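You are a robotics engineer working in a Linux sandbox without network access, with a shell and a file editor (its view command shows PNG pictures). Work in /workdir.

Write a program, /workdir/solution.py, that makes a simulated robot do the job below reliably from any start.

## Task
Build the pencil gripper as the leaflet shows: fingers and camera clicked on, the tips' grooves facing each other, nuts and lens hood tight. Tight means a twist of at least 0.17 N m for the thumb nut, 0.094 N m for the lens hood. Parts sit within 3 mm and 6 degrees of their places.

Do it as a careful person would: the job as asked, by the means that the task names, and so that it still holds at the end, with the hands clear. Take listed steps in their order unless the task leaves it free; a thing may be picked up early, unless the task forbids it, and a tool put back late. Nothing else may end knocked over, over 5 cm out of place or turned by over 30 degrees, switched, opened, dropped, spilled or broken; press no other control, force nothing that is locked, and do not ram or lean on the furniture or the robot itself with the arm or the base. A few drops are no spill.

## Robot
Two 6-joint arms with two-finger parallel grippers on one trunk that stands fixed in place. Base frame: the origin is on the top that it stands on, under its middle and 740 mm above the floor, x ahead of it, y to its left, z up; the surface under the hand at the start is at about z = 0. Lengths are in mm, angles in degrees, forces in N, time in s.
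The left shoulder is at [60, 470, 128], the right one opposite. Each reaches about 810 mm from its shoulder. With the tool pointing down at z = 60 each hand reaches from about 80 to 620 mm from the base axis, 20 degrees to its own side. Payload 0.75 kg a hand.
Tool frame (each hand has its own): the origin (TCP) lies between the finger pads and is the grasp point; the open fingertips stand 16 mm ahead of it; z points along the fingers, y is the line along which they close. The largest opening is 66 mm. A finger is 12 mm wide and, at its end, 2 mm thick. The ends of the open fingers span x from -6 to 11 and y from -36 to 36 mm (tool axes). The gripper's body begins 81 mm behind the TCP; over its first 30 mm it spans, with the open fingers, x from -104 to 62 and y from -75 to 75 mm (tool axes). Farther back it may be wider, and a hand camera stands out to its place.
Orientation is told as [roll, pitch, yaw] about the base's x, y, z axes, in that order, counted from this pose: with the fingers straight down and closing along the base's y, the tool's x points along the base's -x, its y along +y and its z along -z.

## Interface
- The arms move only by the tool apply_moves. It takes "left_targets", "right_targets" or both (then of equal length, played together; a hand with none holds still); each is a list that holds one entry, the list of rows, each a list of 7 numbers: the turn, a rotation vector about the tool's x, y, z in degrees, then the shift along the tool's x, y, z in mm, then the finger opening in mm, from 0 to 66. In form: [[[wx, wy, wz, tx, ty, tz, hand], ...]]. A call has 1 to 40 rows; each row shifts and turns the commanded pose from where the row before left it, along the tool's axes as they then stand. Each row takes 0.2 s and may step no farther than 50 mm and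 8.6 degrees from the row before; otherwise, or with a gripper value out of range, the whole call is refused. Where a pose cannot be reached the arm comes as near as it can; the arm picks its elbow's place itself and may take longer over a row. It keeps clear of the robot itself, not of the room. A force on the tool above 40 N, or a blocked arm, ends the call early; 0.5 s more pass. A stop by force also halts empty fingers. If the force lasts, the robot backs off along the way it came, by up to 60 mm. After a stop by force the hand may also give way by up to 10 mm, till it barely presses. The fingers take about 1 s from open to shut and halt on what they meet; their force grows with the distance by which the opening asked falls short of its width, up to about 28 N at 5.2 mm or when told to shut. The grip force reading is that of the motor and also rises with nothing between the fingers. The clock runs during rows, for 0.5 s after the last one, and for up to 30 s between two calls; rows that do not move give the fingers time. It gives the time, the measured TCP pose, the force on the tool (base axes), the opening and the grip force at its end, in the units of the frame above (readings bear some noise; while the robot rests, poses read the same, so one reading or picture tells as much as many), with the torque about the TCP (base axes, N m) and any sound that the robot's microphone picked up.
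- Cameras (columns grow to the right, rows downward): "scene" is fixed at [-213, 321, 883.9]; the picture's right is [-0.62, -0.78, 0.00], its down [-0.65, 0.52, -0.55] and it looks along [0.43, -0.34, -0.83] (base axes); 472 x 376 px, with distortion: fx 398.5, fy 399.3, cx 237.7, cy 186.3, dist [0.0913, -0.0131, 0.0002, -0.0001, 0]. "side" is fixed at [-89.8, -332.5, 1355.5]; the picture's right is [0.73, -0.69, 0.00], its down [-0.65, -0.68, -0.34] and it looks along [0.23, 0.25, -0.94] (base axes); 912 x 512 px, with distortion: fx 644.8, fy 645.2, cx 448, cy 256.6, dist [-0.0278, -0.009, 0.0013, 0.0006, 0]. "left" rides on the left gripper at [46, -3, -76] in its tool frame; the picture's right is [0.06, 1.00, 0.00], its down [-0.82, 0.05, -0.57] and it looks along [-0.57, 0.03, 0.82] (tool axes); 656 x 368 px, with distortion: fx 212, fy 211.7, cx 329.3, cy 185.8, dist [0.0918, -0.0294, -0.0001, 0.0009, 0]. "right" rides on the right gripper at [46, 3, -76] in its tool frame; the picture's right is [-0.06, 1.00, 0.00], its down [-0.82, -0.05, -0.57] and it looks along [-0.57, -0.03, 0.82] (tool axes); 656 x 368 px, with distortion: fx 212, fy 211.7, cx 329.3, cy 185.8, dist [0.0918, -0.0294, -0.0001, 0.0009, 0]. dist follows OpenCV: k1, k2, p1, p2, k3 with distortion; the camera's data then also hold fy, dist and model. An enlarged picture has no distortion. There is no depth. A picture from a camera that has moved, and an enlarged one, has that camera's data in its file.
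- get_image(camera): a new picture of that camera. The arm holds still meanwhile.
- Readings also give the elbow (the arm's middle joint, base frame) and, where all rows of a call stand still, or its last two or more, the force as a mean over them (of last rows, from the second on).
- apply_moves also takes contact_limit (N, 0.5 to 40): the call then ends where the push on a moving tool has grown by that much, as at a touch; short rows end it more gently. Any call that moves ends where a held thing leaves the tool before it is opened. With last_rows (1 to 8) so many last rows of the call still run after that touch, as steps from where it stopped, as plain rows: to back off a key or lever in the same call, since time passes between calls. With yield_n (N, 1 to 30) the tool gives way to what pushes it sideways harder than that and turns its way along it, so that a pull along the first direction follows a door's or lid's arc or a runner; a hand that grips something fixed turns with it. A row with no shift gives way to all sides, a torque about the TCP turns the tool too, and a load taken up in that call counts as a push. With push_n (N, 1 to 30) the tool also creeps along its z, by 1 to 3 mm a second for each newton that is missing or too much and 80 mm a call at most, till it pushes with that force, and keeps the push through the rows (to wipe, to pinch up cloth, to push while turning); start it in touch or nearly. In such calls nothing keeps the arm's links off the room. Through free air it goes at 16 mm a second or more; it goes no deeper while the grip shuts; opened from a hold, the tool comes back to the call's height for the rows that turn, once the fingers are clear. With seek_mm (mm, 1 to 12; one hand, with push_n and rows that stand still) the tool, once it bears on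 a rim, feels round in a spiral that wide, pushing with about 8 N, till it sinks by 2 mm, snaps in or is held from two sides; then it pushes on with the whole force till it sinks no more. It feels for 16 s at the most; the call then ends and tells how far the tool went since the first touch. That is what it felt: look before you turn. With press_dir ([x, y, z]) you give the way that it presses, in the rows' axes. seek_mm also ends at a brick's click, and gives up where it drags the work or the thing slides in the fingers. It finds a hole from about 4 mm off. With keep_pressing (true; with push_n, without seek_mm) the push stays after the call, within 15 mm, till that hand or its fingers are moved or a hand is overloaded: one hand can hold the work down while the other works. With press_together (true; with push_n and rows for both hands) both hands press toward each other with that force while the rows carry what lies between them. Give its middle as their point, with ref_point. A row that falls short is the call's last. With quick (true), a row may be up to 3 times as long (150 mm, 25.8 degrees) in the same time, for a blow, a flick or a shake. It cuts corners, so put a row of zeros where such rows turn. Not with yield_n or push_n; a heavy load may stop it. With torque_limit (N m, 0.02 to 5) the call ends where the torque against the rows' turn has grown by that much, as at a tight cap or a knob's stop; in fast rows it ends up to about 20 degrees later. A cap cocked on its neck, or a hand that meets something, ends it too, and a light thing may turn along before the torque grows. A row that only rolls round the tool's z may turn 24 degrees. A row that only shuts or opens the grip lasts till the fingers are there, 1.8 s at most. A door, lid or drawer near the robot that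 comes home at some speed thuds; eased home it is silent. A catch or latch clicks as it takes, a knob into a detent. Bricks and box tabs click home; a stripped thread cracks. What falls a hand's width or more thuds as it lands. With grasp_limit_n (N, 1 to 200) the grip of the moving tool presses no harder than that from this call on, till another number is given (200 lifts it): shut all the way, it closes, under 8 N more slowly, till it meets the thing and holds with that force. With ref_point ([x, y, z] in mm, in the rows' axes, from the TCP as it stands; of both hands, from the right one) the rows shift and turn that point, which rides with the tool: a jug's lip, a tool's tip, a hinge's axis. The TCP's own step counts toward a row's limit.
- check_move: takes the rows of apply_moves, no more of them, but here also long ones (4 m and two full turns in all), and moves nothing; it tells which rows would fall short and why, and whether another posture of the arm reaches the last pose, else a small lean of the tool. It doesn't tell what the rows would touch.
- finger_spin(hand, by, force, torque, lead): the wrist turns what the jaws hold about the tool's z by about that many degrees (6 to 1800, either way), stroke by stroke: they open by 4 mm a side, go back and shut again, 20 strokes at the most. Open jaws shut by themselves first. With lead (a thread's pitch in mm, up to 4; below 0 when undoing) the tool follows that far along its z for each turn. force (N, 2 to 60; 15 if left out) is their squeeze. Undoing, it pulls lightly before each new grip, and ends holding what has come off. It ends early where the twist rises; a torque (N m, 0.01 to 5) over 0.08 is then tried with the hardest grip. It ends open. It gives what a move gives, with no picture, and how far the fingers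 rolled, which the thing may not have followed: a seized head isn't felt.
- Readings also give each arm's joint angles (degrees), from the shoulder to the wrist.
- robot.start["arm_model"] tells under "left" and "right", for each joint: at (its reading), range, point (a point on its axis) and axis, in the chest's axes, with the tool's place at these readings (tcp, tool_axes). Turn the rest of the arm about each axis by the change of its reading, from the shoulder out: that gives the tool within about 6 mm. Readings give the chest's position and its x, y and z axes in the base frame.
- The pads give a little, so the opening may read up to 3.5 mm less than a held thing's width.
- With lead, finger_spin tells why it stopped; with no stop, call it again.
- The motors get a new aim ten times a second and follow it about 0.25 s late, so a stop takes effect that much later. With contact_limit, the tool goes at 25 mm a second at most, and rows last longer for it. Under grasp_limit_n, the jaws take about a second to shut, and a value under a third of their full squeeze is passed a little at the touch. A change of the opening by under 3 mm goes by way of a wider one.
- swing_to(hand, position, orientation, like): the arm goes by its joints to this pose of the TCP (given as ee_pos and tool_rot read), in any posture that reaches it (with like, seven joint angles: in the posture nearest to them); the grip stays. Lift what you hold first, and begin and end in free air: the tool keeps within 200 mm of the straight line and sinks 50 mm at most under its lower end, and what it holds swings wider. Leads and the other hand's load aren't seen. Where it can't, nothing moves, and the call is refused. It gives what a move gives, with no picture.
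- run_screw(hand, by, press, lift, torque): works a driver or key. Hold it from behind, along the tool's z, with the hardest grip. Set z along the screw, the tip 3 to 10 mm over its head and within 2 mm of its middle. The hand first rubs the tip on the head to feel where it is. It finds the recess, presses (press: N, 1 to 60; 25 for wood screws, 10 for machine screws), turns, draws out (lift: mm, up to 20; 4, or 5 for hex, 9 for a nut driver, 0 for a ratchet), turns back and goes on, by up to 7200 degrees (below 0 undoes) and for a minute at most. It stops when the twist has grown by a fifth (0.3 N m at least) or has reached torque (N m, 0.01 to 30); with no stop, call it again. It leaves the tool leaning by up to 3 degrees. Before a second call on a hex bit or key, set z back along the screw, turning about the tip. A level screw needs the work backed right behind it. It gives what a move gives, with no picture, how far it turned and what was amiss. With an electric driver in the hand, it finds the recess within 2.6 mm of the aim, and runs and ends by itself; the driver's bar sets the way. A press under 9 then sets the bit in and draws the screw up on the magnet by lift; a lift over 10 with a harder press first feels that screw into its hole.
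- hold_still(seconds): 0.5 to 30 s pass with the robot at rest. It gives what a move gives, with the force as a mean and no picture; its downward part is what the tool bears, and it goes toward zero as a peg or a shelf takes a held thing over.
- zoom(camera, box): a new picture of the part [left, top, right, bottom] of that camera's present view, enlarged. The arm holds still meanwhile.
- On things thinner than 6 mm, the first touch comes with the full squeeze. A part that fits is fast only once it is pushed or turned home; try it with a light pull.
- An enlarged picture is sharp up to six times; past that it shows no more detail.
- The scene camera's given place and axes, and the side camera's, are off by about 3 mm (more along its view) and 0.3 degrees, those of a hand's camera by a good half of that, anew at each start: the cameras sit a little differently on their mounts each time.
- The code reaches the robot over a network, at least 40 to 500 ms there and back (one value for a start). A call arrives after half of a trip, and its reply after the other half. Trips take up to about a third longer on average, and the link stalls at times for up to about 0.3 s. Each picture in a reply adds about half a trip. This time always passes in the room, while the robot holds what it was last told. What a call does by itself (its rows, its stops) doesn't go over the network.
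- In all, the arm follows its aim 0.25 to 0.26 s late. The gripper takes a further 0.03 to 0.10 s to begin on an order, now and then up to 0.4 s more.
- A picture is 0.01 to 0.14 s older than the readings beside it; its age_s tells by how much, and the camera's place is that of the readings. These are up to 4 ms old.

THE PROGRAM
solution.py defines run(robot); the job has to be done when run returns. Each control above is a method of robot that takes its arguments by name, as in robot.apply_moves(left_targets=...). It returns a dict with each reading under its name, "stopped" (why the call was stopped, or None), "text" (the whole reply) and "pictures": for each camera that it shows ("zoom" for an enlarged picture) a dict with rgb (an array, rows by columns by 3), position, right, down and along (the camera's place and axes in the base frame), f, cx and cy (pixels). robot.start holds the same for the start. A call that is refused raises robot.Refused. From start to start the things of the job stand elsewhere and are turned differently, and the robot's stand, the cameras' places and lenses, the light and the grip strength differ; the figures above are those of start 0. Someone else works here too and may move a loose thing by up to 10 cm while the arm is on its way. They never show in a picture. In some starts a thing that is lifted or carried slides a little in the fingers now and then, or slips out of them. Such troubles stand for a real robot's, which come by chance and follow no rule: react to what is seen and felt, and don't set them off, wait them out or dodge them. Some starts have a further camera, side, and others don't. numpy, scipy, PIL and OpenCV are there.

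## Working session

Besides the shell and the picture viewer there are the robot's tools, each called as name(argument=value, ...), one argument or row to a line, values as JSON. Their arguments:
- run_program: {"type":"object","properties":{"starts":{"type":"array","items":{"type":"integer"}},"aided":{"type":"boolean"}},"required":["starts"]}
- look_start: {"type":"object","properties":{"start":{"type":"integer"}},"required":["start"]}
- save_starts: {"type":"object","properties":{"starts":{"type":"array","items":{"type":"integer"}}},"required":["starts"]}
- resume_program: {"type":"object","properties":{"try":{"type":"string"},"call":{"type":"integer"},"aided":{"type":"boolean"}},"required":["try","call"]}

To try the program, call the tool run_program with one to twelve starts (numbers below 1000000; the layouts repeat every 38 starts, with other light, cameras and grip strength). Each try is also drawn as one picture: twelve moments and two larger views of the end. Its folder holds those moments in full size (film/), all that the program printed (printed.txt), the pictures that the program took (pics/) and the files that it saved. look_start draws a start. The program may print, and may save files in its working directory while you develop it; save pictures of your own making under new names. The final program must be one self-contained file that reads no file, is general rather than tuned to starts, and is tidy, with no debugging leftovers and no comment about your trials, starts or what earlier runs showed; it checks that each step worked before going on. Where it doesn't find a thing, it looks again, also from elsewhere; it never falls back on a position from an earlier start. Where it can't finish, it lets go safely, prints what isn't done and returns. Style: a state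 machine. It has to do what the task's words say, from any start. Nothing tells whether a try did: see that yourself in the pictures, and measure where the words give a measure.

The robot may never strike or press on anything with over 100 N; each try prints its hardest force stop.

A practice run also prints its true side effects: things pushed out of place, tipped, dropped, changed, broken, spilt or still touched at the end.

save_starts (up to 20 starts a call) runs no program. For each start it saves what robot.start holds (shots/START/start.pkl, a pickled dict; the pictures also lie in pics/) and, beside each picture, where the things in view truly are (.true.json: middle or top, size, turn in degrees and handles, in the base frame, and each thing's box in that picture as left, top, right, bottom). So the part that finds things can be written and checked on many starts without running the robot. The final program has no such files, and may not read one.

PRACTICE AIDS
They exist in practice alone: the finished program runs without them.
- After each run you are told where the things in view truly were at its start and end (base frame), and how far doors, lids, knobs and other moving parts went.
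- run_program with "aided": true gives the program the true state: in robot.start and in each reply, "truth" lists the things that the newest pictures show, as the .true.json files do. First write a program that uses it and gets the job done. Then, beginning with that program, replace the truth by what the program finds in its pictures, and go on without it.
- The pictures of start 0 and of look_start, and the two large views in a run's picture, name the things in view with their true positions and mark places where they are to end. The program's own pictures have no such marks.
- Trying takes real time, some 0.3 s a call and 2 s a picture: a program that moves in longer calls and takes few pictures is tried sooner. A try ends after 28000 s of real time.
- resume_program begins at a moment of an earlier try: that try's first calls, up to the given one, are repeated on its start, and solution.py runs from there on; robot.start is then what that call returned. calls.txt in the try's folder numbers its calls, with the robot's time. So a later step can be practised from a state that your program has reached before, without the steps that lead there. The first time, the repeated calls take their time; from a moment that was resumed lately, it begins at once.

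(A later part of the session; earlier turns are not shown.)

```bash
cd /workdir/dev; cat p_sight.py
```

```text
from p_parts import *

# ---------------------------------------------------------------- looking

LENS, SIGHT, STRIP = np.array([46.6, 0, -75.9]), unit(np.array([-0.155, 0, 1])), (1320, 351)
PROVED, FOUND, CLEAR, SURE = 0.35, 0.45, 0.58, 0.7


class Thing(Frame):
    """A frame with the shape of its kind; while it stands as it came, its rest belongs to that.
    A loose thing that doesn't lie on the table alone is propped."""

    def __init__(self, estimate, kind, parent, local, doubt):
        super().__init__(estimate, parent, local, doubt)
        self.kind, self.resting, self.held, self.propped = kind, False, False, False
        self.score, self.relief = 0.0, None

    def shape(self):
        return self.kind.shape + self.kind.rest.shape if self.resting else self.kind.shape

    def put_down(self, parent, local, doubt, propped=False):
        self.held, self.propped = False, propped
        self.put(parent, local, doubt)

    def corners(self):
        return carry(self.pose(), self.shape().corners())

    def middle(self):
        return carry(self.pose(), self.kind.centre)

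    def holds(self, point, margin):
        """Whether the point lies over or under the thing, or within the margin of that."""
        return cv2.pointPolygonTest(cv2.convexHull(self.corners()[:, :2].astype(np.float32)), tuple(point[:2]), True) > -margin


# Each tint's brightness (as a logarithm), redness and blueness against the table's colour: mean and scatter.
TINTS = {'table': ((-0.2, 0.0, 0.0), (0.45, 0.08, 0.08)), 'white': ((0.25, 0.05, -0.08), (0.3, 0.1, 0.1)),
         'black': ((-1.8, 0.06, -0.08), (0.55, 0.17, 0.17)), 'grey': ((-0.6, 0.03, -0.01), (0.7, 0.1, 0.1)),
         'metal': ((-0.2, 0.04, -0.03), (0.9, 0.1, 0.1)), 'brass': ((-0.6, 0.5, -1.0), (0.95, 0.26, 0.22)),
         'wood': ((-0.3, 0.4, -0.62), (0.7, 0.17, 0.15)), 'red': ((-0.7, 1.55, -0.85), (0.7, 0.4, 0.25)),
         'orange': ((-0.4, 1.07, -1.1), (0.6, 0.2, 0.2)), 'blue': ((-0.65, -0.45, 1.0), (0.8, 0.15, 0.35)),
         'mint': ((-0.1, -0.9, -0.06), (0.6, 0.35, 0.15)), 'green': ((-1.2, -0.5, -0.55), (0.8, 0.4, 0.25))}


def likeness(colours, tint):
    mean, scatter = TINTS[tint]
    return (1 / (1 + ((((colours - mean) / scatter) ** 2).sum(-1) / 5) ** 3)).astype(np.float32)


def trial_twists(picture, shape, T, doubt, step, period):
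    """Twists that cover the doubt of the pose as far as shifts within the picture don't, step pixels apart;
    also the twist for a shift of a pixel and how far such shifts may go."""
    corners = shape.corners()[::max(1, len(shape.corners()) // 40)]
    slopes = np.stack([edge_slopes(picture, T, corners, np.tile(way, (len(corners), 1))) for way in np.eye(2)], 1)
    mean = slopes.mean(0)
    shifts = mean @ doubt @ mean.T
    per_pixel = doubt @ mean.T @ np.linalg.inv(shifts)
    values, axes = np.linalg.eigh(doubt - per_pixel @ mean @ doubt)
    rest = axes * np.sqrt(np.maximum(values, 0))
    _, sizes, ways = np.linalg.svd((slopes - mean).reshape(-1, 6) @ rest / np.sqrt(len(corners)), full_matrices=False)
    twists = np.zeros((1, 6))
    for size, way in zip(sizes[:2], ways):
        twist = rest @ way
        far = min(2.5, (period or 360) * DEG / 2 / max(abs(twist[5]), 1e-9))
        count = min(int(far * size / step + 0.5), 18)
        twists = (twists[:, None] + np.linspace(-far, far, 2 * count + 1)[:, None] * twist * (count > 0)).reshape(-1, 6)
    return twists, per_pixel, 3 * np.sqrt(np.linalg.eigvalsh(shifts).max())


def locate(picture, shape, T, doubt, screen, period=360):
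    """The best fit of a shape that is expected at T before the camera."""
    middle = pose((shape.corners().min(0) + shape.corners().max(0)) / 2)
    centred, A = shape.placed(inv(middle)), adjoint(inv(middle))
    size = norm(centred.corners()).max() * picture.f / norm((T @ middle)[:3, 3])
    shrink = int(np.clip(size / 35, 1, 4))
    twists, per_pixel, radius = trial_twists(picture, centred, T @ middle, A @ doubt @ A.T, 1.5 * shrink + 1, period)
    starts = [T]
    if radius > 6 or len(twists) > 1:
        found = []
        for twist in twists:
            trial = twisted(T @ middle, twist)
            for score, shift, _ in slide(picture, centred, trial, min(radius + 4, 260), screen, shrink):
                moved = twisted(T @ middle, twist + per_pixel @ shift)
                wanted = picture.project(trial[:3, 3]) + shift
                moved = shifted_in_view(picture, moved, wanted - picture.project(moved[:3, 3]))
                found.append((score - 0.03 * (norm(shift) / (radius + 4)) ** 2, moved @ inv(middle)))
        starts = [start for _, start in sorted(found, key=lambda each: -each[0])[:3]] or starts
    spacing = np.clip(size / 25, 2.5, 6)
    fits = [refine(picture, shape, start, T, doubt, screen, 3 + 2 * shrink, spacing) for start in starts]
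    return max(fits, key=lambda fit: fit.quality)


class Eye:
    """A hand's camera: takes enlarged pictures of things and lets the estimate learn from them."""

    def __init__(self, cell, arm):
        self.cell, self.name, self.arm, self.frame = cell, arm.side, arm, arm.camera
        self.data = cell.link.robot.start['pictures'][arm.side]
        self.plain, self.table = Picture(self.data), None

    def place(self, picture):
        """The pose of the camera of a picture that was just taken."""
        return self.frame.pose() @ picture.turn

    def pixels(self, points):
        """Where points of the base frame lie in the plain picture, lens and all."""
        seen = carry(inv(self.frame.pose()), points)
        rays = np.clip(seen[:, :2] / np.maximum(seen[:, 2:], 5), -1.6, 1.6)
        k, r2 = self.data['dist'], (rays ** 2).sum(1, keepdims=True)
        return rays * (1 + k[0] * r2 + k[1] * r2 ** 2) * self.plain.f + self.plain.centre

    def take(self, box=None):
        """A picture of the box, or the plain one."""
        if box is None:
            data = self.cell.link.call('get_image', camera=self.name)['pictures'][self.name]
        else:
            data = self.cell.link.call('zoom', camera=self.name, box=[float(side) for side in box])['pictures']['zoom']
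        picture = Picture(data)
        read = self.arm.read_pose(self.arm.joints) @ self.arm.mount
        picture.turn = pose(turn=read[:3, :3].T @ picture.read[:3, :3])
        self.arm.age()
        return picture

    def aim(self, points, margin, most=5.0):
        """An enlarged picture that holds the points with a margin in mm."""
        pixels, size = self.pixels(points), self.plain.size
        pad = margin * self.plain.f / norm(points - self.frame.pose()[:3, 3]).min() + 3
        low, high = np.clip(pixels.min(0) - pad, 0, size), np.clip(pixels.max(0) + pad, 0, size)
        half = size / 2 * np.clip(((high - low) / size).max(), 1 / most, 1)
        if half[0] > 0.36 * size[0]:
            return self.take()
        middle = np.clip((low + high) / 2, half, size - half)
        return self.take([*(middle - half), *(middle + half)])

    def panorama(self):
        """One sharp picture of the whole strip that the hand's camera sees clear of the fingers."""
        (width, height), f = STRIP, 760.0
        along = SIGHT @ self.arm.mount[:3, :3]
        turn = rot(unit(np.cross((0, 0, 1), along)) * np.arccos(along[2]))
        rays = np.dstack([*np.meshgrid(np.arange(width) - width / 2 + 0.5, np.arange(height) - height / 2 + 0.5),
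                          np.full((height, width), f)]) @ turn.T
        total, weights = 0, 0
        for left in (20, 206, 392):
            tile = self.take([left, 0, left + 244, 137])
            pixels = tile.project(rays @ tile.turn[:3, :3])
            weight = np.exp(np.minimum(pixels, tile.size - pixels).min(-1, keepdims=True).clip(-300, 60) / 8)
            total, weights = total + weight * tile.sample(pixels, tile.rgb), weights + weight
        picture = Picture(dict(rgb=(total / weights).astype(np.uint8), f=f, cx=width / 2, cy=height / 2, position=np.zeros(3),
                               right=turn[:, 0], down=turn[:, 1], along=turn[:, 2]))
        picture.turn = pose(turn=turn)
        return picture

    def screen(self, picture, but=()):
        """All that may hide a thing in the picture, in the camera's axes."""
        seen_from = inv(self.place(picture))
        shapes = [both_fingers(FINGER_END + FINGER_ROOT, self.arm.width).placed(seen_from @ self.arm.pose())]
        for thing in self.cell.things:
            centre = carry(seen_from @ thing.pose(), thing.kind.centre)
            if thing not in but and centre[2] > 10 and picture.inside(picture.project(centre), -1.5 * thing.kind.radius * picture.f / centre[2]):
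                shapes.append(thing.shape().placed(seen_from @ thing.pose()))
        return sum(shapes)

    def floor(self, picture, frame, centre, radius):
        """The least doubt of one sight, as the shapes are only known so well; most of it lies along the view."""
        ray = (inv(frame.pose()) @ self.frame.pose())[:3, 3] - centre
        doubt = spread(0.06 + 0.3 * norm(ray) / picture.f, 15 / radius)
        doubt[:3, :3] += np.outer(ray, ray) * (0.3 / radius) ** 2
        return adjoint(pose(centre)) @ doubt @ adjoint(pose(centre)).T

    def fit(self, picture, thing, turn=SAME, looser=0.0):
        T = inv(self.place(picture)) @ thing.pose() @ turn
        doubt = self.cell.estimate.doubt(self.frame, thing) + self.floor(picture, thing, thing.kind.centre, thing.kind.radius)
        A = adjoint(inv(turn))
        return locate(picture, thing.shape(), T, A @ (doubt + looser) @ A.T, self.screen(picture, [thing]), thing.kind.period)

    def refit(self, picture, thing, guesses, wild_guesses=()):
        """The fit where the thing is expected, unless a guess (turn, doubt) fits clearly better; then the thing is
        turned and loosened to that. The wild guesses are tried only while no fit is clear."""
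        best, choice = self.fit(picture, thing), None
        for rank, guess in enumerate([*guesses, *wild_guesses]):
            if rank < len(guesses) or best.quality < CLEAR:
                fit = self.fit(picture, thing, *guess)
                if fit.quality > max(best.quality + 0.05, FOUND) and fit.length > 0.5 * best.length:
                    best, choice = fit, guess
        if choice:
            A = adjoint(inv(choice[0]))
            thing.local = thing.local @ choice[0]
            thing.loosen(A @ choice[1] @ A.T)
        return best

    def accept(self, picture, frame, fit, centre, radius):
        floor = self.floor(picture, frame, centre, radius)
        self.cell.estimate.learn(self.frame, frame, picture.turn @ fit.T, fit.info, fit.pull, floor)

    def see(self, picture, thing, least=FOUND, fit=None):
        """Fits the thing to the picture and, if it shows there, learns from that."""
        fit = fit or self.fit(picture, thing)
        shown = fit.quality >= least and fit.length >= 80
        if shown:
            self.accept(picture, thing, fit, thing.kind.centre, thing.kind.radius)
        return shown

    def colours(self, picture, rgb):
        """Brightness, redness and blueness of colours of the picture, against the table in it."""
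        def against(values, table):
            shares = (values + 4.0) / (table + 4.0)
            (r, g, b), mean = np.moveaxis(shares, -1, 0), shares.mean(-1)
            return np.stack([np.log(mean), (r - g) / mean, (b - (r + g) / 2) / mean], -1)

        if picture.table is None:
            some = picture.rgb[::8, ::8].reshape(-1, 3)
            self.table = np.median(some, 0) if self.table is None else self.table
            bare = some[likeness(against(some, self.table), 'table') > 0.3]
            picture.table = np.median(bare, 0) if len(bare) > 0.1 * len(some) else self.table
        return against(rgb, picture.table)

    def rate(self, picture, shape, fit, screen, on_bare=True):
        """How well a fit bears out a thing: by its edges, by its tints, and by bare table round it."""
        seen = shape.placed(fit.T)
        corners = picture.project(seen.corners())
        step = max(2.0, np.ptp(corners, axis=0).max() / 30)
        low, high = corners.min(0) - 3 * step, corners.max(0) + 3 * step
        grid = np.dstack(np.meshgrid(*(np.arange(a, b, step) for a, b in zip(low, high))))
        pixels = grid.reshape(-1, 2)
        depth, face = seen.cast(picture.rays(pixels))
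        shown = picture.inside(pixels) & (screen.cast(picture.rays(pixels))[0] >= depth)
        body = (face >= 0).reshape(grid.shape[:2]).astype(np.uint8)
        around = (cv2.dilate(body, np.ones((7, 7))) > cv2.dilate(body, np.ones((3, 3)))).ravel() & shown
        colours = self.colours(picture, picture.sample(grid, picture.rgb).reshape(-1, 3))
        tints = sum(likeness(colours[shown & (face >= 0) & (seen.tints[face] == tint)], tint).sum() for tint in set(seen.tints))
        bare = likeness(colours[around], 'table').sum() / (around.sum() + 1) if on_bare else 1
        visible, needed = body.ravel()[shown].sum(), np.clip(50 / np.ptp(shape.corners(), axis=0).max(), 0.5, 0.9)
        return proof(picture, seen, screen) * min(1, 1.3 * tints / (visible + 1)) * min(1, 0.3 + bare) * min(1, visible / (body.sum() + 1) / needed) ** 2

    def in_view(self, picture, thing):
        """The share of the thing that lies within the picture and before all else."""
        points = carry(inv(self.place(picture)) @ thing.pose(), thing.kind.shape.corners())
        pixels = picture.project(points)
        shown = picture.inside(pixels)
        return (shown & (self.screen(picture, [thing]).cast(picture.rays(pixels))[0] > points[:, 2])).mean() if shown.any() else 0.0

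    def recognise(self, picture, thing, fit=None):
        """Like see, for a loose thing, with its tints taken into account. Tells its score."""
        fit = fit or self.fit(picture, thing)
        score = self.rate(picture, thing.shape(), fit, self.screen(picture, [thing]), not thing.propped)
        if score > FOUND:
            thing.score = max(thing.score, score)
            self.accept(picture, thing, fit, thing.kind.centre, thing.kind.radius)
        return score

    def see_fingers(self):
        """The fingers' outline tells how the camera sits on the hand."""
        arm, picture = self.arm, self.take([200, 95, 456, 239])
        T = inv(self.place(picture)) @ arm.pose()
        fit = locate(picture, both_fingers(FINGER_END, arm.width), T, self.cell.estimate.doubt(self.frame, arm.tool) + spread(0.1, 0.05),
                     both_fingers(FINGER_ROOT, arm.width).placed(T))
        if fit.quality > 0.4:
            self.accept(picture, arm.tool, fit, np.zeros(3), 100)


def on_table(T, shift, turn):
    """The doubt of a thing on the table; how one that has tipped over rests is less sure."""
    tipped = lean_of(T) > 1
    return spread([shift, shift, 0.05 + tipped], [0.05 + 3 * tipped, 0.05 + 3 * tipped, turn], pose(turn=T[:3, :3].T))


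def in_hand(part, shift, turn):
    """The doubt of a part that may have slid and turned between the finger pads."""
    return spread(np.array([1, 0.2, 1]) * shift, np.array([0.25, 1, 0.25]) * turn, inv(part.local) @ PADS)


def about(axes, turn):
    """The same turn, made about these axes."""
    return axes @ turn @ inv(axes)
```

```bash
cd /workdir/dev; cat p_parts.py; cat p_frames.py
```

```text
from p_arm import *

# ---------------------------------------------------------------- the kit
# The axes of the base: x along its studs, y toward the camera post, z up. A part's origin is under its middle.

PLATE = rect(110, 56, corner=8)


def block(w, d, low, high, tint, x=0.0, y=0.0, **more):
    return solid(prism(rect(w, d, x, y), low, high), tint, **more)


def tube(outer, inner, low, high, tint, **more):
    return solid(prism(disc(outer), low, high), tint, [prism(disc(inner), low, high)], **more)


def plate(low, high, tint, openings, bore=6.7, rounding=0.45, **more):
    holes = [disc(bore, x, 0, 16) for x in (-46, 46)] + openings
    return solid(prism(PLATE, low, high), tint, [prism(hole, low, high) for hole in holes], rounding=rounding, **more)


def base_shape():
    return (block(150, 116, 0, 7.5, 'black', y=8, rounding=0.5, weight=0.25)
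            + solid(prism(disc(40, sides=12), 7.5, 22), 'metal', weight=0)
            + solid(prism(PLATE, 21.7, 28), 'metal', rounding=0.45)
            + block(25.9, 33, 21.7, 27.8, 'metal', y=44.5, rounding=0.45)
            + solid(tenon(10.05, 10.05, 0, 48.1, 27.8, 43.9, 1.5, 2.35), 'metal')
            + solid(prism(rect(36.7, 36.7), 28, 32.8), 'black', [prism(rect(31.3, 31.3), 28, 32.8)], rounding=0.3)
            + block(9.05, 42.8, 28, 35.7, 'white', x=28, pockets=[prism(rect(3.2, 37, 28), 29, 35.7)])
            + sum(solid(pin(5.75, x, 28, 93.1, 0.85, 1.6), 'metal') for x in (-46.05, 46.05))
            + sum(solid(prism(disc(9, x, y, 12), 7.5, 9), 'metal', foot=0) for x in (-64.1, 64.1) for y in (-40.05, 40.05)))


def board_shape():
    return block(2.5, 36, 0, 26, 'green') + sum(
        block(1.5, 10, 9, 22, 'black', x=2 * k, y=-7 * k) + block(1.8, 9.9, 12.8, 16.9, 'metal', x=2.15 * k, y=8 * k)
        for k in (-1, 1))


def motor_shape():
    return (block(29.8, 29.8, 0, 6.2, 'metal', rounding=1.2, top=0) + block(29.8, 29.8, 6.2, 23.8, 'black', rounding=1.2)
            + block(29.8, 29.8, 23.8, 30.3, 'metal', rounding=1.2, foot=0) + solid(pin(5.8, 0, 30.3, 56, 1.4, 2.3), 'metal'))


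def guide_shape():
    return (plate(0, 5, 'blue', [disc(8, sides=16)], top=0)
            + plate(5, 16, 'blue', [rect(76.3, 48.4)], foot=0)
            + sum(block(21, 18.75, 5, 14.9, 'blue', x=x, rounding=0.45) for x in (-27.7, 27.7)))


def pinion_shape():
    tooth = [(9.2, -1.1), (11.85, -1.1), (13.75, -0.48), (13.75, 0.48), (11.85, 1.1), (9.2, 1.1)]
    teeth = np.concatenate([tooth @ rot((0, 0, angle * DEG))[:2, :2].T for angle in range(15, 360, 30)])
    return solid(prism(teeth, 0, 10), 'brass', [prism(disc(7), 0, 10)])


def jaw_shape():
    tooth = [(-2.02, -2.22), (-0.54, -6.6), (0.54, -6.6), (2.02, -2.22)]
    teeth = [(x + 2 * np.pi * k, y) for k in range(-4, 5) for x, y in tooth]
    return (solid(prism(np.array([(-32, 6.5), (-32, -2.22), *teeth, (32, -2.22), (32, 6.5)]), 0, 9.9), 'grey')
            + solid(tenon(12, 9, -16, 2.1, 9.9, 34, 1.45, 2.35), 'grey'))


def finger_shape():
    return (block(18.75, 15.7, 0, 16.7, 'white', y=10, rounding=0.65) + block(12, 19.1, 0, 16.7, 'white', y=-7.3, rounding=0.65)
            + solid(tenon(8, 12, 0, -8.95, 16.7, 52, 1.45, 2.25), 'white'))


def tip_shape():
    head = np.array([(-7.35, 15.7), (7.35, 15.7), (7.35, 19.15), (4.2, 23), (7.35, 26.9), (7.35, 30), (-2.1, 30), (-7.35, 23.9)])
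    return (block(14.4, 18.1, 0, 15.7, 'red', rounding=0.6, top=0)
            + solid([np.insert(head, 1, y, axis=1) for y in (9.2, -9.2)], 'red', rounding=0.3))


class Kind:
    """A sort of thing. It looks the same again after a turn of period degrees (0: it is round), and, if it flips, upside down.
    A grip is a point between the pads, the axis along which they close, and the width there; rough grips only serve to lay it
    elsewhere. It comes upright, on its rest if it has one; tipped over, one of its downs points at the table.
    tight is the twist in N m that a threaded part needs."""

    def __init__(self, name, shape, period, grips=(), rough=(), downs=(), flips=False, rest=None, tight=0.0):
        self.name, self.shape, self.period, self.grips, self.rough = name, shape, period, grips, rough
        self.rest, self.tight, self.threaded = rest, tight, tight > 0
        self.tints = [shape.tints[0]] + (rest.tints if rest else [])
        self.low, self.high = shape.corners().min(0), shape.corners().max(0)
        self.centre, self.radius = (self.low + self.high) / 2, norm(self.high - self.low) / 2
        self.turns = [at(yaw=angle) for angle in range(0, 360, period or 15)]
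        self.likes = self.turns + [pose(2 * self.centre) @ DOWN @ turn for turn in self.turns if flips]
        tips = [aligning(down, (0, 0, -1)) for down in downs]
        self.lays = [at(z=-rest.low[2] if rest else 0)] + [at(z=-carry(T, shape.corners())[:, 2].min()) @ T for T in tips]

    def shape_at(self, lay):
        return self.shape + self.rest.shape if self.rest and lay is self.lays[0] else self.shape


HOLDER = Kind('board holder', block(40.1, 56, -5, 7.65, 'wood', rounding=0.45), 180)
STAND = Kind('cover stand', block(70.1, 40.3, -12, 0, 'wood'), 180)
PEDESTAL = Kind('pedestal', solid(prism(disc(222, sides=8) @ rot((0, 0, np.pi / 8))[:2, :2], 0, 12), 'black')
                + solid(prism(disc(150, sides=12), 12, 170), 'black'), 360)
POLE = Kind('pole', solid(prism(disc(116, sides=12), 0, 45), 'grey') + block(76, 76, 45, 85, 'black')
            + sum(block(56, 56, z, z + 100, 'black') for z in range(85, 585, 100)), 360)
BASE = Kind('base', base_shape(), 360)
BOARD = Kind('driver board', board_shape(), 180, [(0, 0, 17, 'y', 36), (3.6, 0, 17, 'y', 36)], [(0, 0, 13, 'z', 26)],
             [(1, 0, 0)], rest=HOLDER)
MOTOR = Kind('motor', motor_shape(), 90, [(0, 0, 19, 'y', 29.8)], [(0, 0, 28, 'z', 56)], [(1, 0, 0)])
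RING = Kind('light ring', plate(0, 8, 'mint', [rect(76, 48.1)], 6.4), 180, [(0, 0, 7.4, 'y', 56)],
            [(x, 0, 7.4, 'y', 56) for x in (-35, 35)] + [(0, y, 7.4, 'y', 4) for y in (-26, 26)], flips=True)
SHELL = Kind('motor shell', plate(0, 24, 'black', [rect(76.1, 48.1)], 6.9), 180, [(0, 0, 15, 'y', 56)],
             [(x, 0, 18, 'y', 56) for x in (-35, 35)] + [(0, y, 12, 'z', 24) for y in (-24, 24)], [(1, 0, 0), (0, 1, 0)], True)
GUIDE = Kind('jaw guide', guide_shape(), 180, [(0, 0, 9, 'y', 56)],
             [(x, 0, 8, 'y', 56) for x in (-35, 35)] + [(0, y, 8, 'z', 16) for y in (-24, 24)], [(1, 0, 0), (0, 1, 0), (0, 0, 1)])
PINION = Kind('pinion', pinion_shape(), 30, [(0, 0, 8, 'y', 26.8)], [], [(1, 0, 0)], True)
JAW = Kind('toothed jaw', jaw_shape(), 360, [(-16, 2.1, 21, 'y', 9), (-16, 2.1, 21, 'x', 12), (-16, -0.2, 21, 'x', 12)],
           [(10, 1, 4.95, 'z', 9.9), (10, 0, 7, 'y', 13.1)], [(0, 1, 0), (0, -1, 0.1)])
COVER = Kind('slotted cover', plate(0, 6, 'metal', [rect(57.8, 10.6, 0, y) for y in (-19.1, 19.1)] + [disc(16.75)], 6.8, 0.3),
             180, [(0, 0, 3.5, 'y', 56), (0, 0, 7.2, 'y', 56)], [(x, 0, 7.2, 'y', 56) for x in (-35, 35)], [(0, 0, -1)], True, STAND)
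BEARING = Kind('ball bearing', tube(15.5, 7.15, 0, 9.5, 'metal', rounding=0.5) + tube(13.7, 9.65, 9.5, 9.55, 'red', foot=0)
               + tube(13.7, 9.65, -0.05, 0, 'red', top=0), 0, [(0, 0, 10, 'y', 15.5)], [(0, 0, 4.75, 'z', 9.6)], [(1, 0, 0)], True)
NUT = Kind('thumb nut', solid(prism(disc(13.7), 0, 12.15), 'brass') + tube(23.7, 6.6, 12.15, 24, 'brass'), 0,
           [(0, 0, 16, 'y', 23.7)], [(0, 0, 12, 'z', 24)], [(1, 0, 0), (0.93, 0, -0.38), (0, 0, 1)], tight=0.17)
FINGER = Kind('gripper finger', finger_shape(), 360,
              [(0, 10, 11, 'x', 18.75), (0, -8.95, 29, 'x', 8), (0, -8.95, 29, 'y', 12), (0, 0.5, 10, 'y', 34.7)],
              [(0, 10, 8.35, 'z', 16.7)], [(0.98, -0.17, 0.07), (-0.98, -0.17, 0.07), (0, 1, 0), (0, -1, 0), (0, 0.85, 0.53)])
TIP = Kind('grooved tip', tip_shape(), 360, [(0, 0, 15, 'y', 18.3), (0, 0, 12, 'x', 14.6), (0, 0, 24, 'x', 14.7)],
           [(2, 0, 15, 'z', 30)], [(1, 0, 0), (-1, 0, 0), (0, 1, 0), (0, -1, 0)])
POST = Kind('camera post', block(18.75, 18.75, 0, 40, 'orange', rounding=1.05) + solid(tenon(8.95, 8.95, 0, 0, 40, 49, 1.45, 2.2), 'orange'),
            90, [(0, 0, 31, 'y', 18.75)], [(0, 0, 24.5, 'z', 49)], [(1, 0, 0)])
CAMERA = Kind('camera', solid(prism(rect(28.05, 28.05, corner=4.25), 0, 23.9), 'grey', rounding=0.25)
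              + solid(pin(11.45, 0, 23.9, 30.7, 0.9, 1.2), 'black'), 90, [(0, 0, 16, 'y', 28)], [(0, 0, 15.35, 'z', 30.7)],
              [(1, 0, 0), (0.6, 0, 0.8), (0, 0, 1)])
HOOD = Kind('lens hood', tube(21.8, 12.45, 0, 13.9, 'black'), 0, [(0, 0, 8.5, 'y', 21.8)], [(0, 0, 6.95, 'z', 13.9)],
            [(1, 0, 0)], True, tight=0.094)
PLATES, SLIDING = (RING, SHELL, GUIDE, COVER), (JAW, FINGER, TIP)


class Step:
    """A part's seat on the base. It first meets what takes it entry mm above that, and comes to bear bears mm above it.
    What takes it is the part of step on, or the base. lead is the point of the part that has to be placed best,
    to within play mm. The finger ends may meet the assembly over the last sink mm.
    free is the doubt that a part's way to slide or turn adds, slack how far it may seem to be off its seat."""

    def __init__(self, kind, seat, entry, on=None, lead=(0, 0, 0), play=0.5, bears=0.0, sink=0.0, clicks=False):
        self.kind, self.seat, self.entry, self.on, self.lead = kind, seat, entry, on, np.array(lead, float)
        self.play, self.bears, self.sink, self.clicks = play, bears, sink, clicks
        self.hover, self.fastens = entry + 10 + 0.3 * kind.radius, clicks or kind.threaded
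        slides, turns = kind in SLIDING, kind.period < 90
        self.free = spread((1.5 * slides, 0, 0), (0, 0, 6 * (kind is PINION)))
        self.slack = np.r_[7 if slides and kind is not TIP else 2.2, 2.2, 2.5, np.array([5.5, 5.5, 180 if turns else 5]) * DEG]


STEPS = [Step(BOARD, at(28, 0, 28), 7.7, play=0.3),
         Step(MOTOR, at(0, 0, 28), 4.8, play=0.4),
         Step(RING, at(0, 0, 28), 65.1, play=0.4),
         Step(SHELL, at(0, 0, 36), 57.1),
         Step(GUIDE, at(0, 0, 60), 33.1),
         Step(PINION, at(0, 0, 65), 19, on=1),
         Step(JAW, at(0, 16.9, 65), 11, on=4, play=0.35),
         Step(JAW, at(0, -16.9, 65, 180), 11, on=4, play=0.35),
         Step(COVER, at(0, 0, 76), 23, bears=2.5, sink=2.5),
         Step(BEARING, at(0, 0, 75), 9, on=1, play=0.35, bears=3.5, sink=3),
         Step(NUT, at(-46, 0, 82), 11.1, bears=6),
         Step(NUT, at(46, 0, 82), 11.1, bears=6),
         Step(FINGER, at(-16, 9, 87), 12, on=6, lead=(0, 10, 0), bears=1, clicks=True),
         Step(FINGER, at(16, -9, 87, 180), 12, on=7, lead=(0, 10, 0), bears=1, clicks=True),
         Step(TIP, at(-16, 0, 123), 16, on=12),
         Step(TIP, at(16, 0, 123, 180), 16, on=13),
         Step(POST, at(0, 48.1, 28), 15.9),
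         Step(CAMERA, at(0, 48.1, 68.6), 8.4, on=16, bears=1, clicks=True),
         Step(HOOD, at(0, 48.1, 92.5), 6.8, on=17, bears=3)]
KINDS = [BASE, *dict.fromkeys(step.kind for step in STEPS)]


# ---------------------------------------------------------------- the gripper

def finger_rings(levels):
    return [ring(rect(front - back, outer - inner, (front + back) / 2, (inner + outer) / 2), z)
            for z, back, front, inner, outer in levels]


FINGER_END = solid(finger_rings([(-30, -17.4, 17.55, 4.35, 22.35), (16, -1.37, 8.63, -0.1, 1.55)]), 'black', foot=0)
FINGER_ROOT = solid(finger_rings([(-70, -22, 27, 4, 32), (-52, -26, 31, 4, 34), (-44, -23, 28.5, 4, 34),
                                  (-38, -20, 24, 4, 32), (-30, -17, 15, 4, 24)]), 'black', weight=0)
PADS = pose((3, 0, 12))


def both_fingers(shape, width):
    one = shape.placed(at(y=width / 2))
    return one + one.placed(np.diag([1.0, -1, 1, 1]))
from p_geom import *

# ---------------------------------------------------------------- what is known of all poses

class Estimate:
    """One Kalman filter over the errors of all frames: arms, cameras and things."""

    def __init__(self):
        self.frames, self.cov = [], np.zeros((0, 0))

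    def add(self, frame):
        self.frames.append(frame)
        self.cov = np.pad(self.cov, (0, 6))
        return slice(len(self.cov) - 6, len(self.cov))

    def slopes(self, viewer, frame):
        return adjoint(inv(frame.pose())) @ (frame.motion() - viewer.motion())

    def doubt(self, viewer, frame):
        H = self.slopes(viewer, frame)
        return H @ self.cov @ H.T

    def learn(self, viewer, frame, seen, info, pull, floor):
        """Takes in that the frame was seen at this pose from the viewer. floor is the least doubt of such a sight."""
        H, total = self.slopes(viewer, frame), np.zeros(len(self.cov))
        for _ in range(3):
            H = self.slopes(viewer, frame)
            miss = twist_between(inv(viewer.pose()) @ frame.pose(), seen) + H @ total
            gain = self.cov @ H.T @ np.linalg.inv(np.eye(6) + info @ (H @ self.cov @ H.T + floor))
            step = gain @ (info @ miss + pull) - total
            for each in self.frames:
                each.correct(step[each.slot])
            total += step
        self.cov = self.cov - gain @ info @ H @ self.cov
        self.cov = (self.cov + self.cov.T) / 2


class Frame:
    """A pose in the axes of a parent frame."""

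    def __init__(self, estimate, parent, local, doubt):
        self.estimate, self.slot = estimate, estimate.add(self)
        self.put(parent, local, doubt)

    def put(self, parent, local, doubt):
        self.parent, self.local = parent, local
        self.estimate.cov[self.slot] = self.estimate.cov[:, self.slot] = 0
        self.loosen(doubt)

    def loosen(self, doubt):
        self.estimate.cov[self.slot, self.slot] += doubt

    def pose(self):
        return self.local if self.parent is None else self.parent.pose() @ self.local

    def own_motion(self):
        return adjoint(self.pose())

    def motion(self):
        """The twist in the base axes that each error of the estimate gives this frame."""
        G = np.zeros((6, len(self.estimate.cov))) if self.parent is None else self.parent.motion()
        G[:, self.slot] += self.own_motion()
        return G

    def correct(self, twist):
        self.local = twisted(self.local, twist)
```

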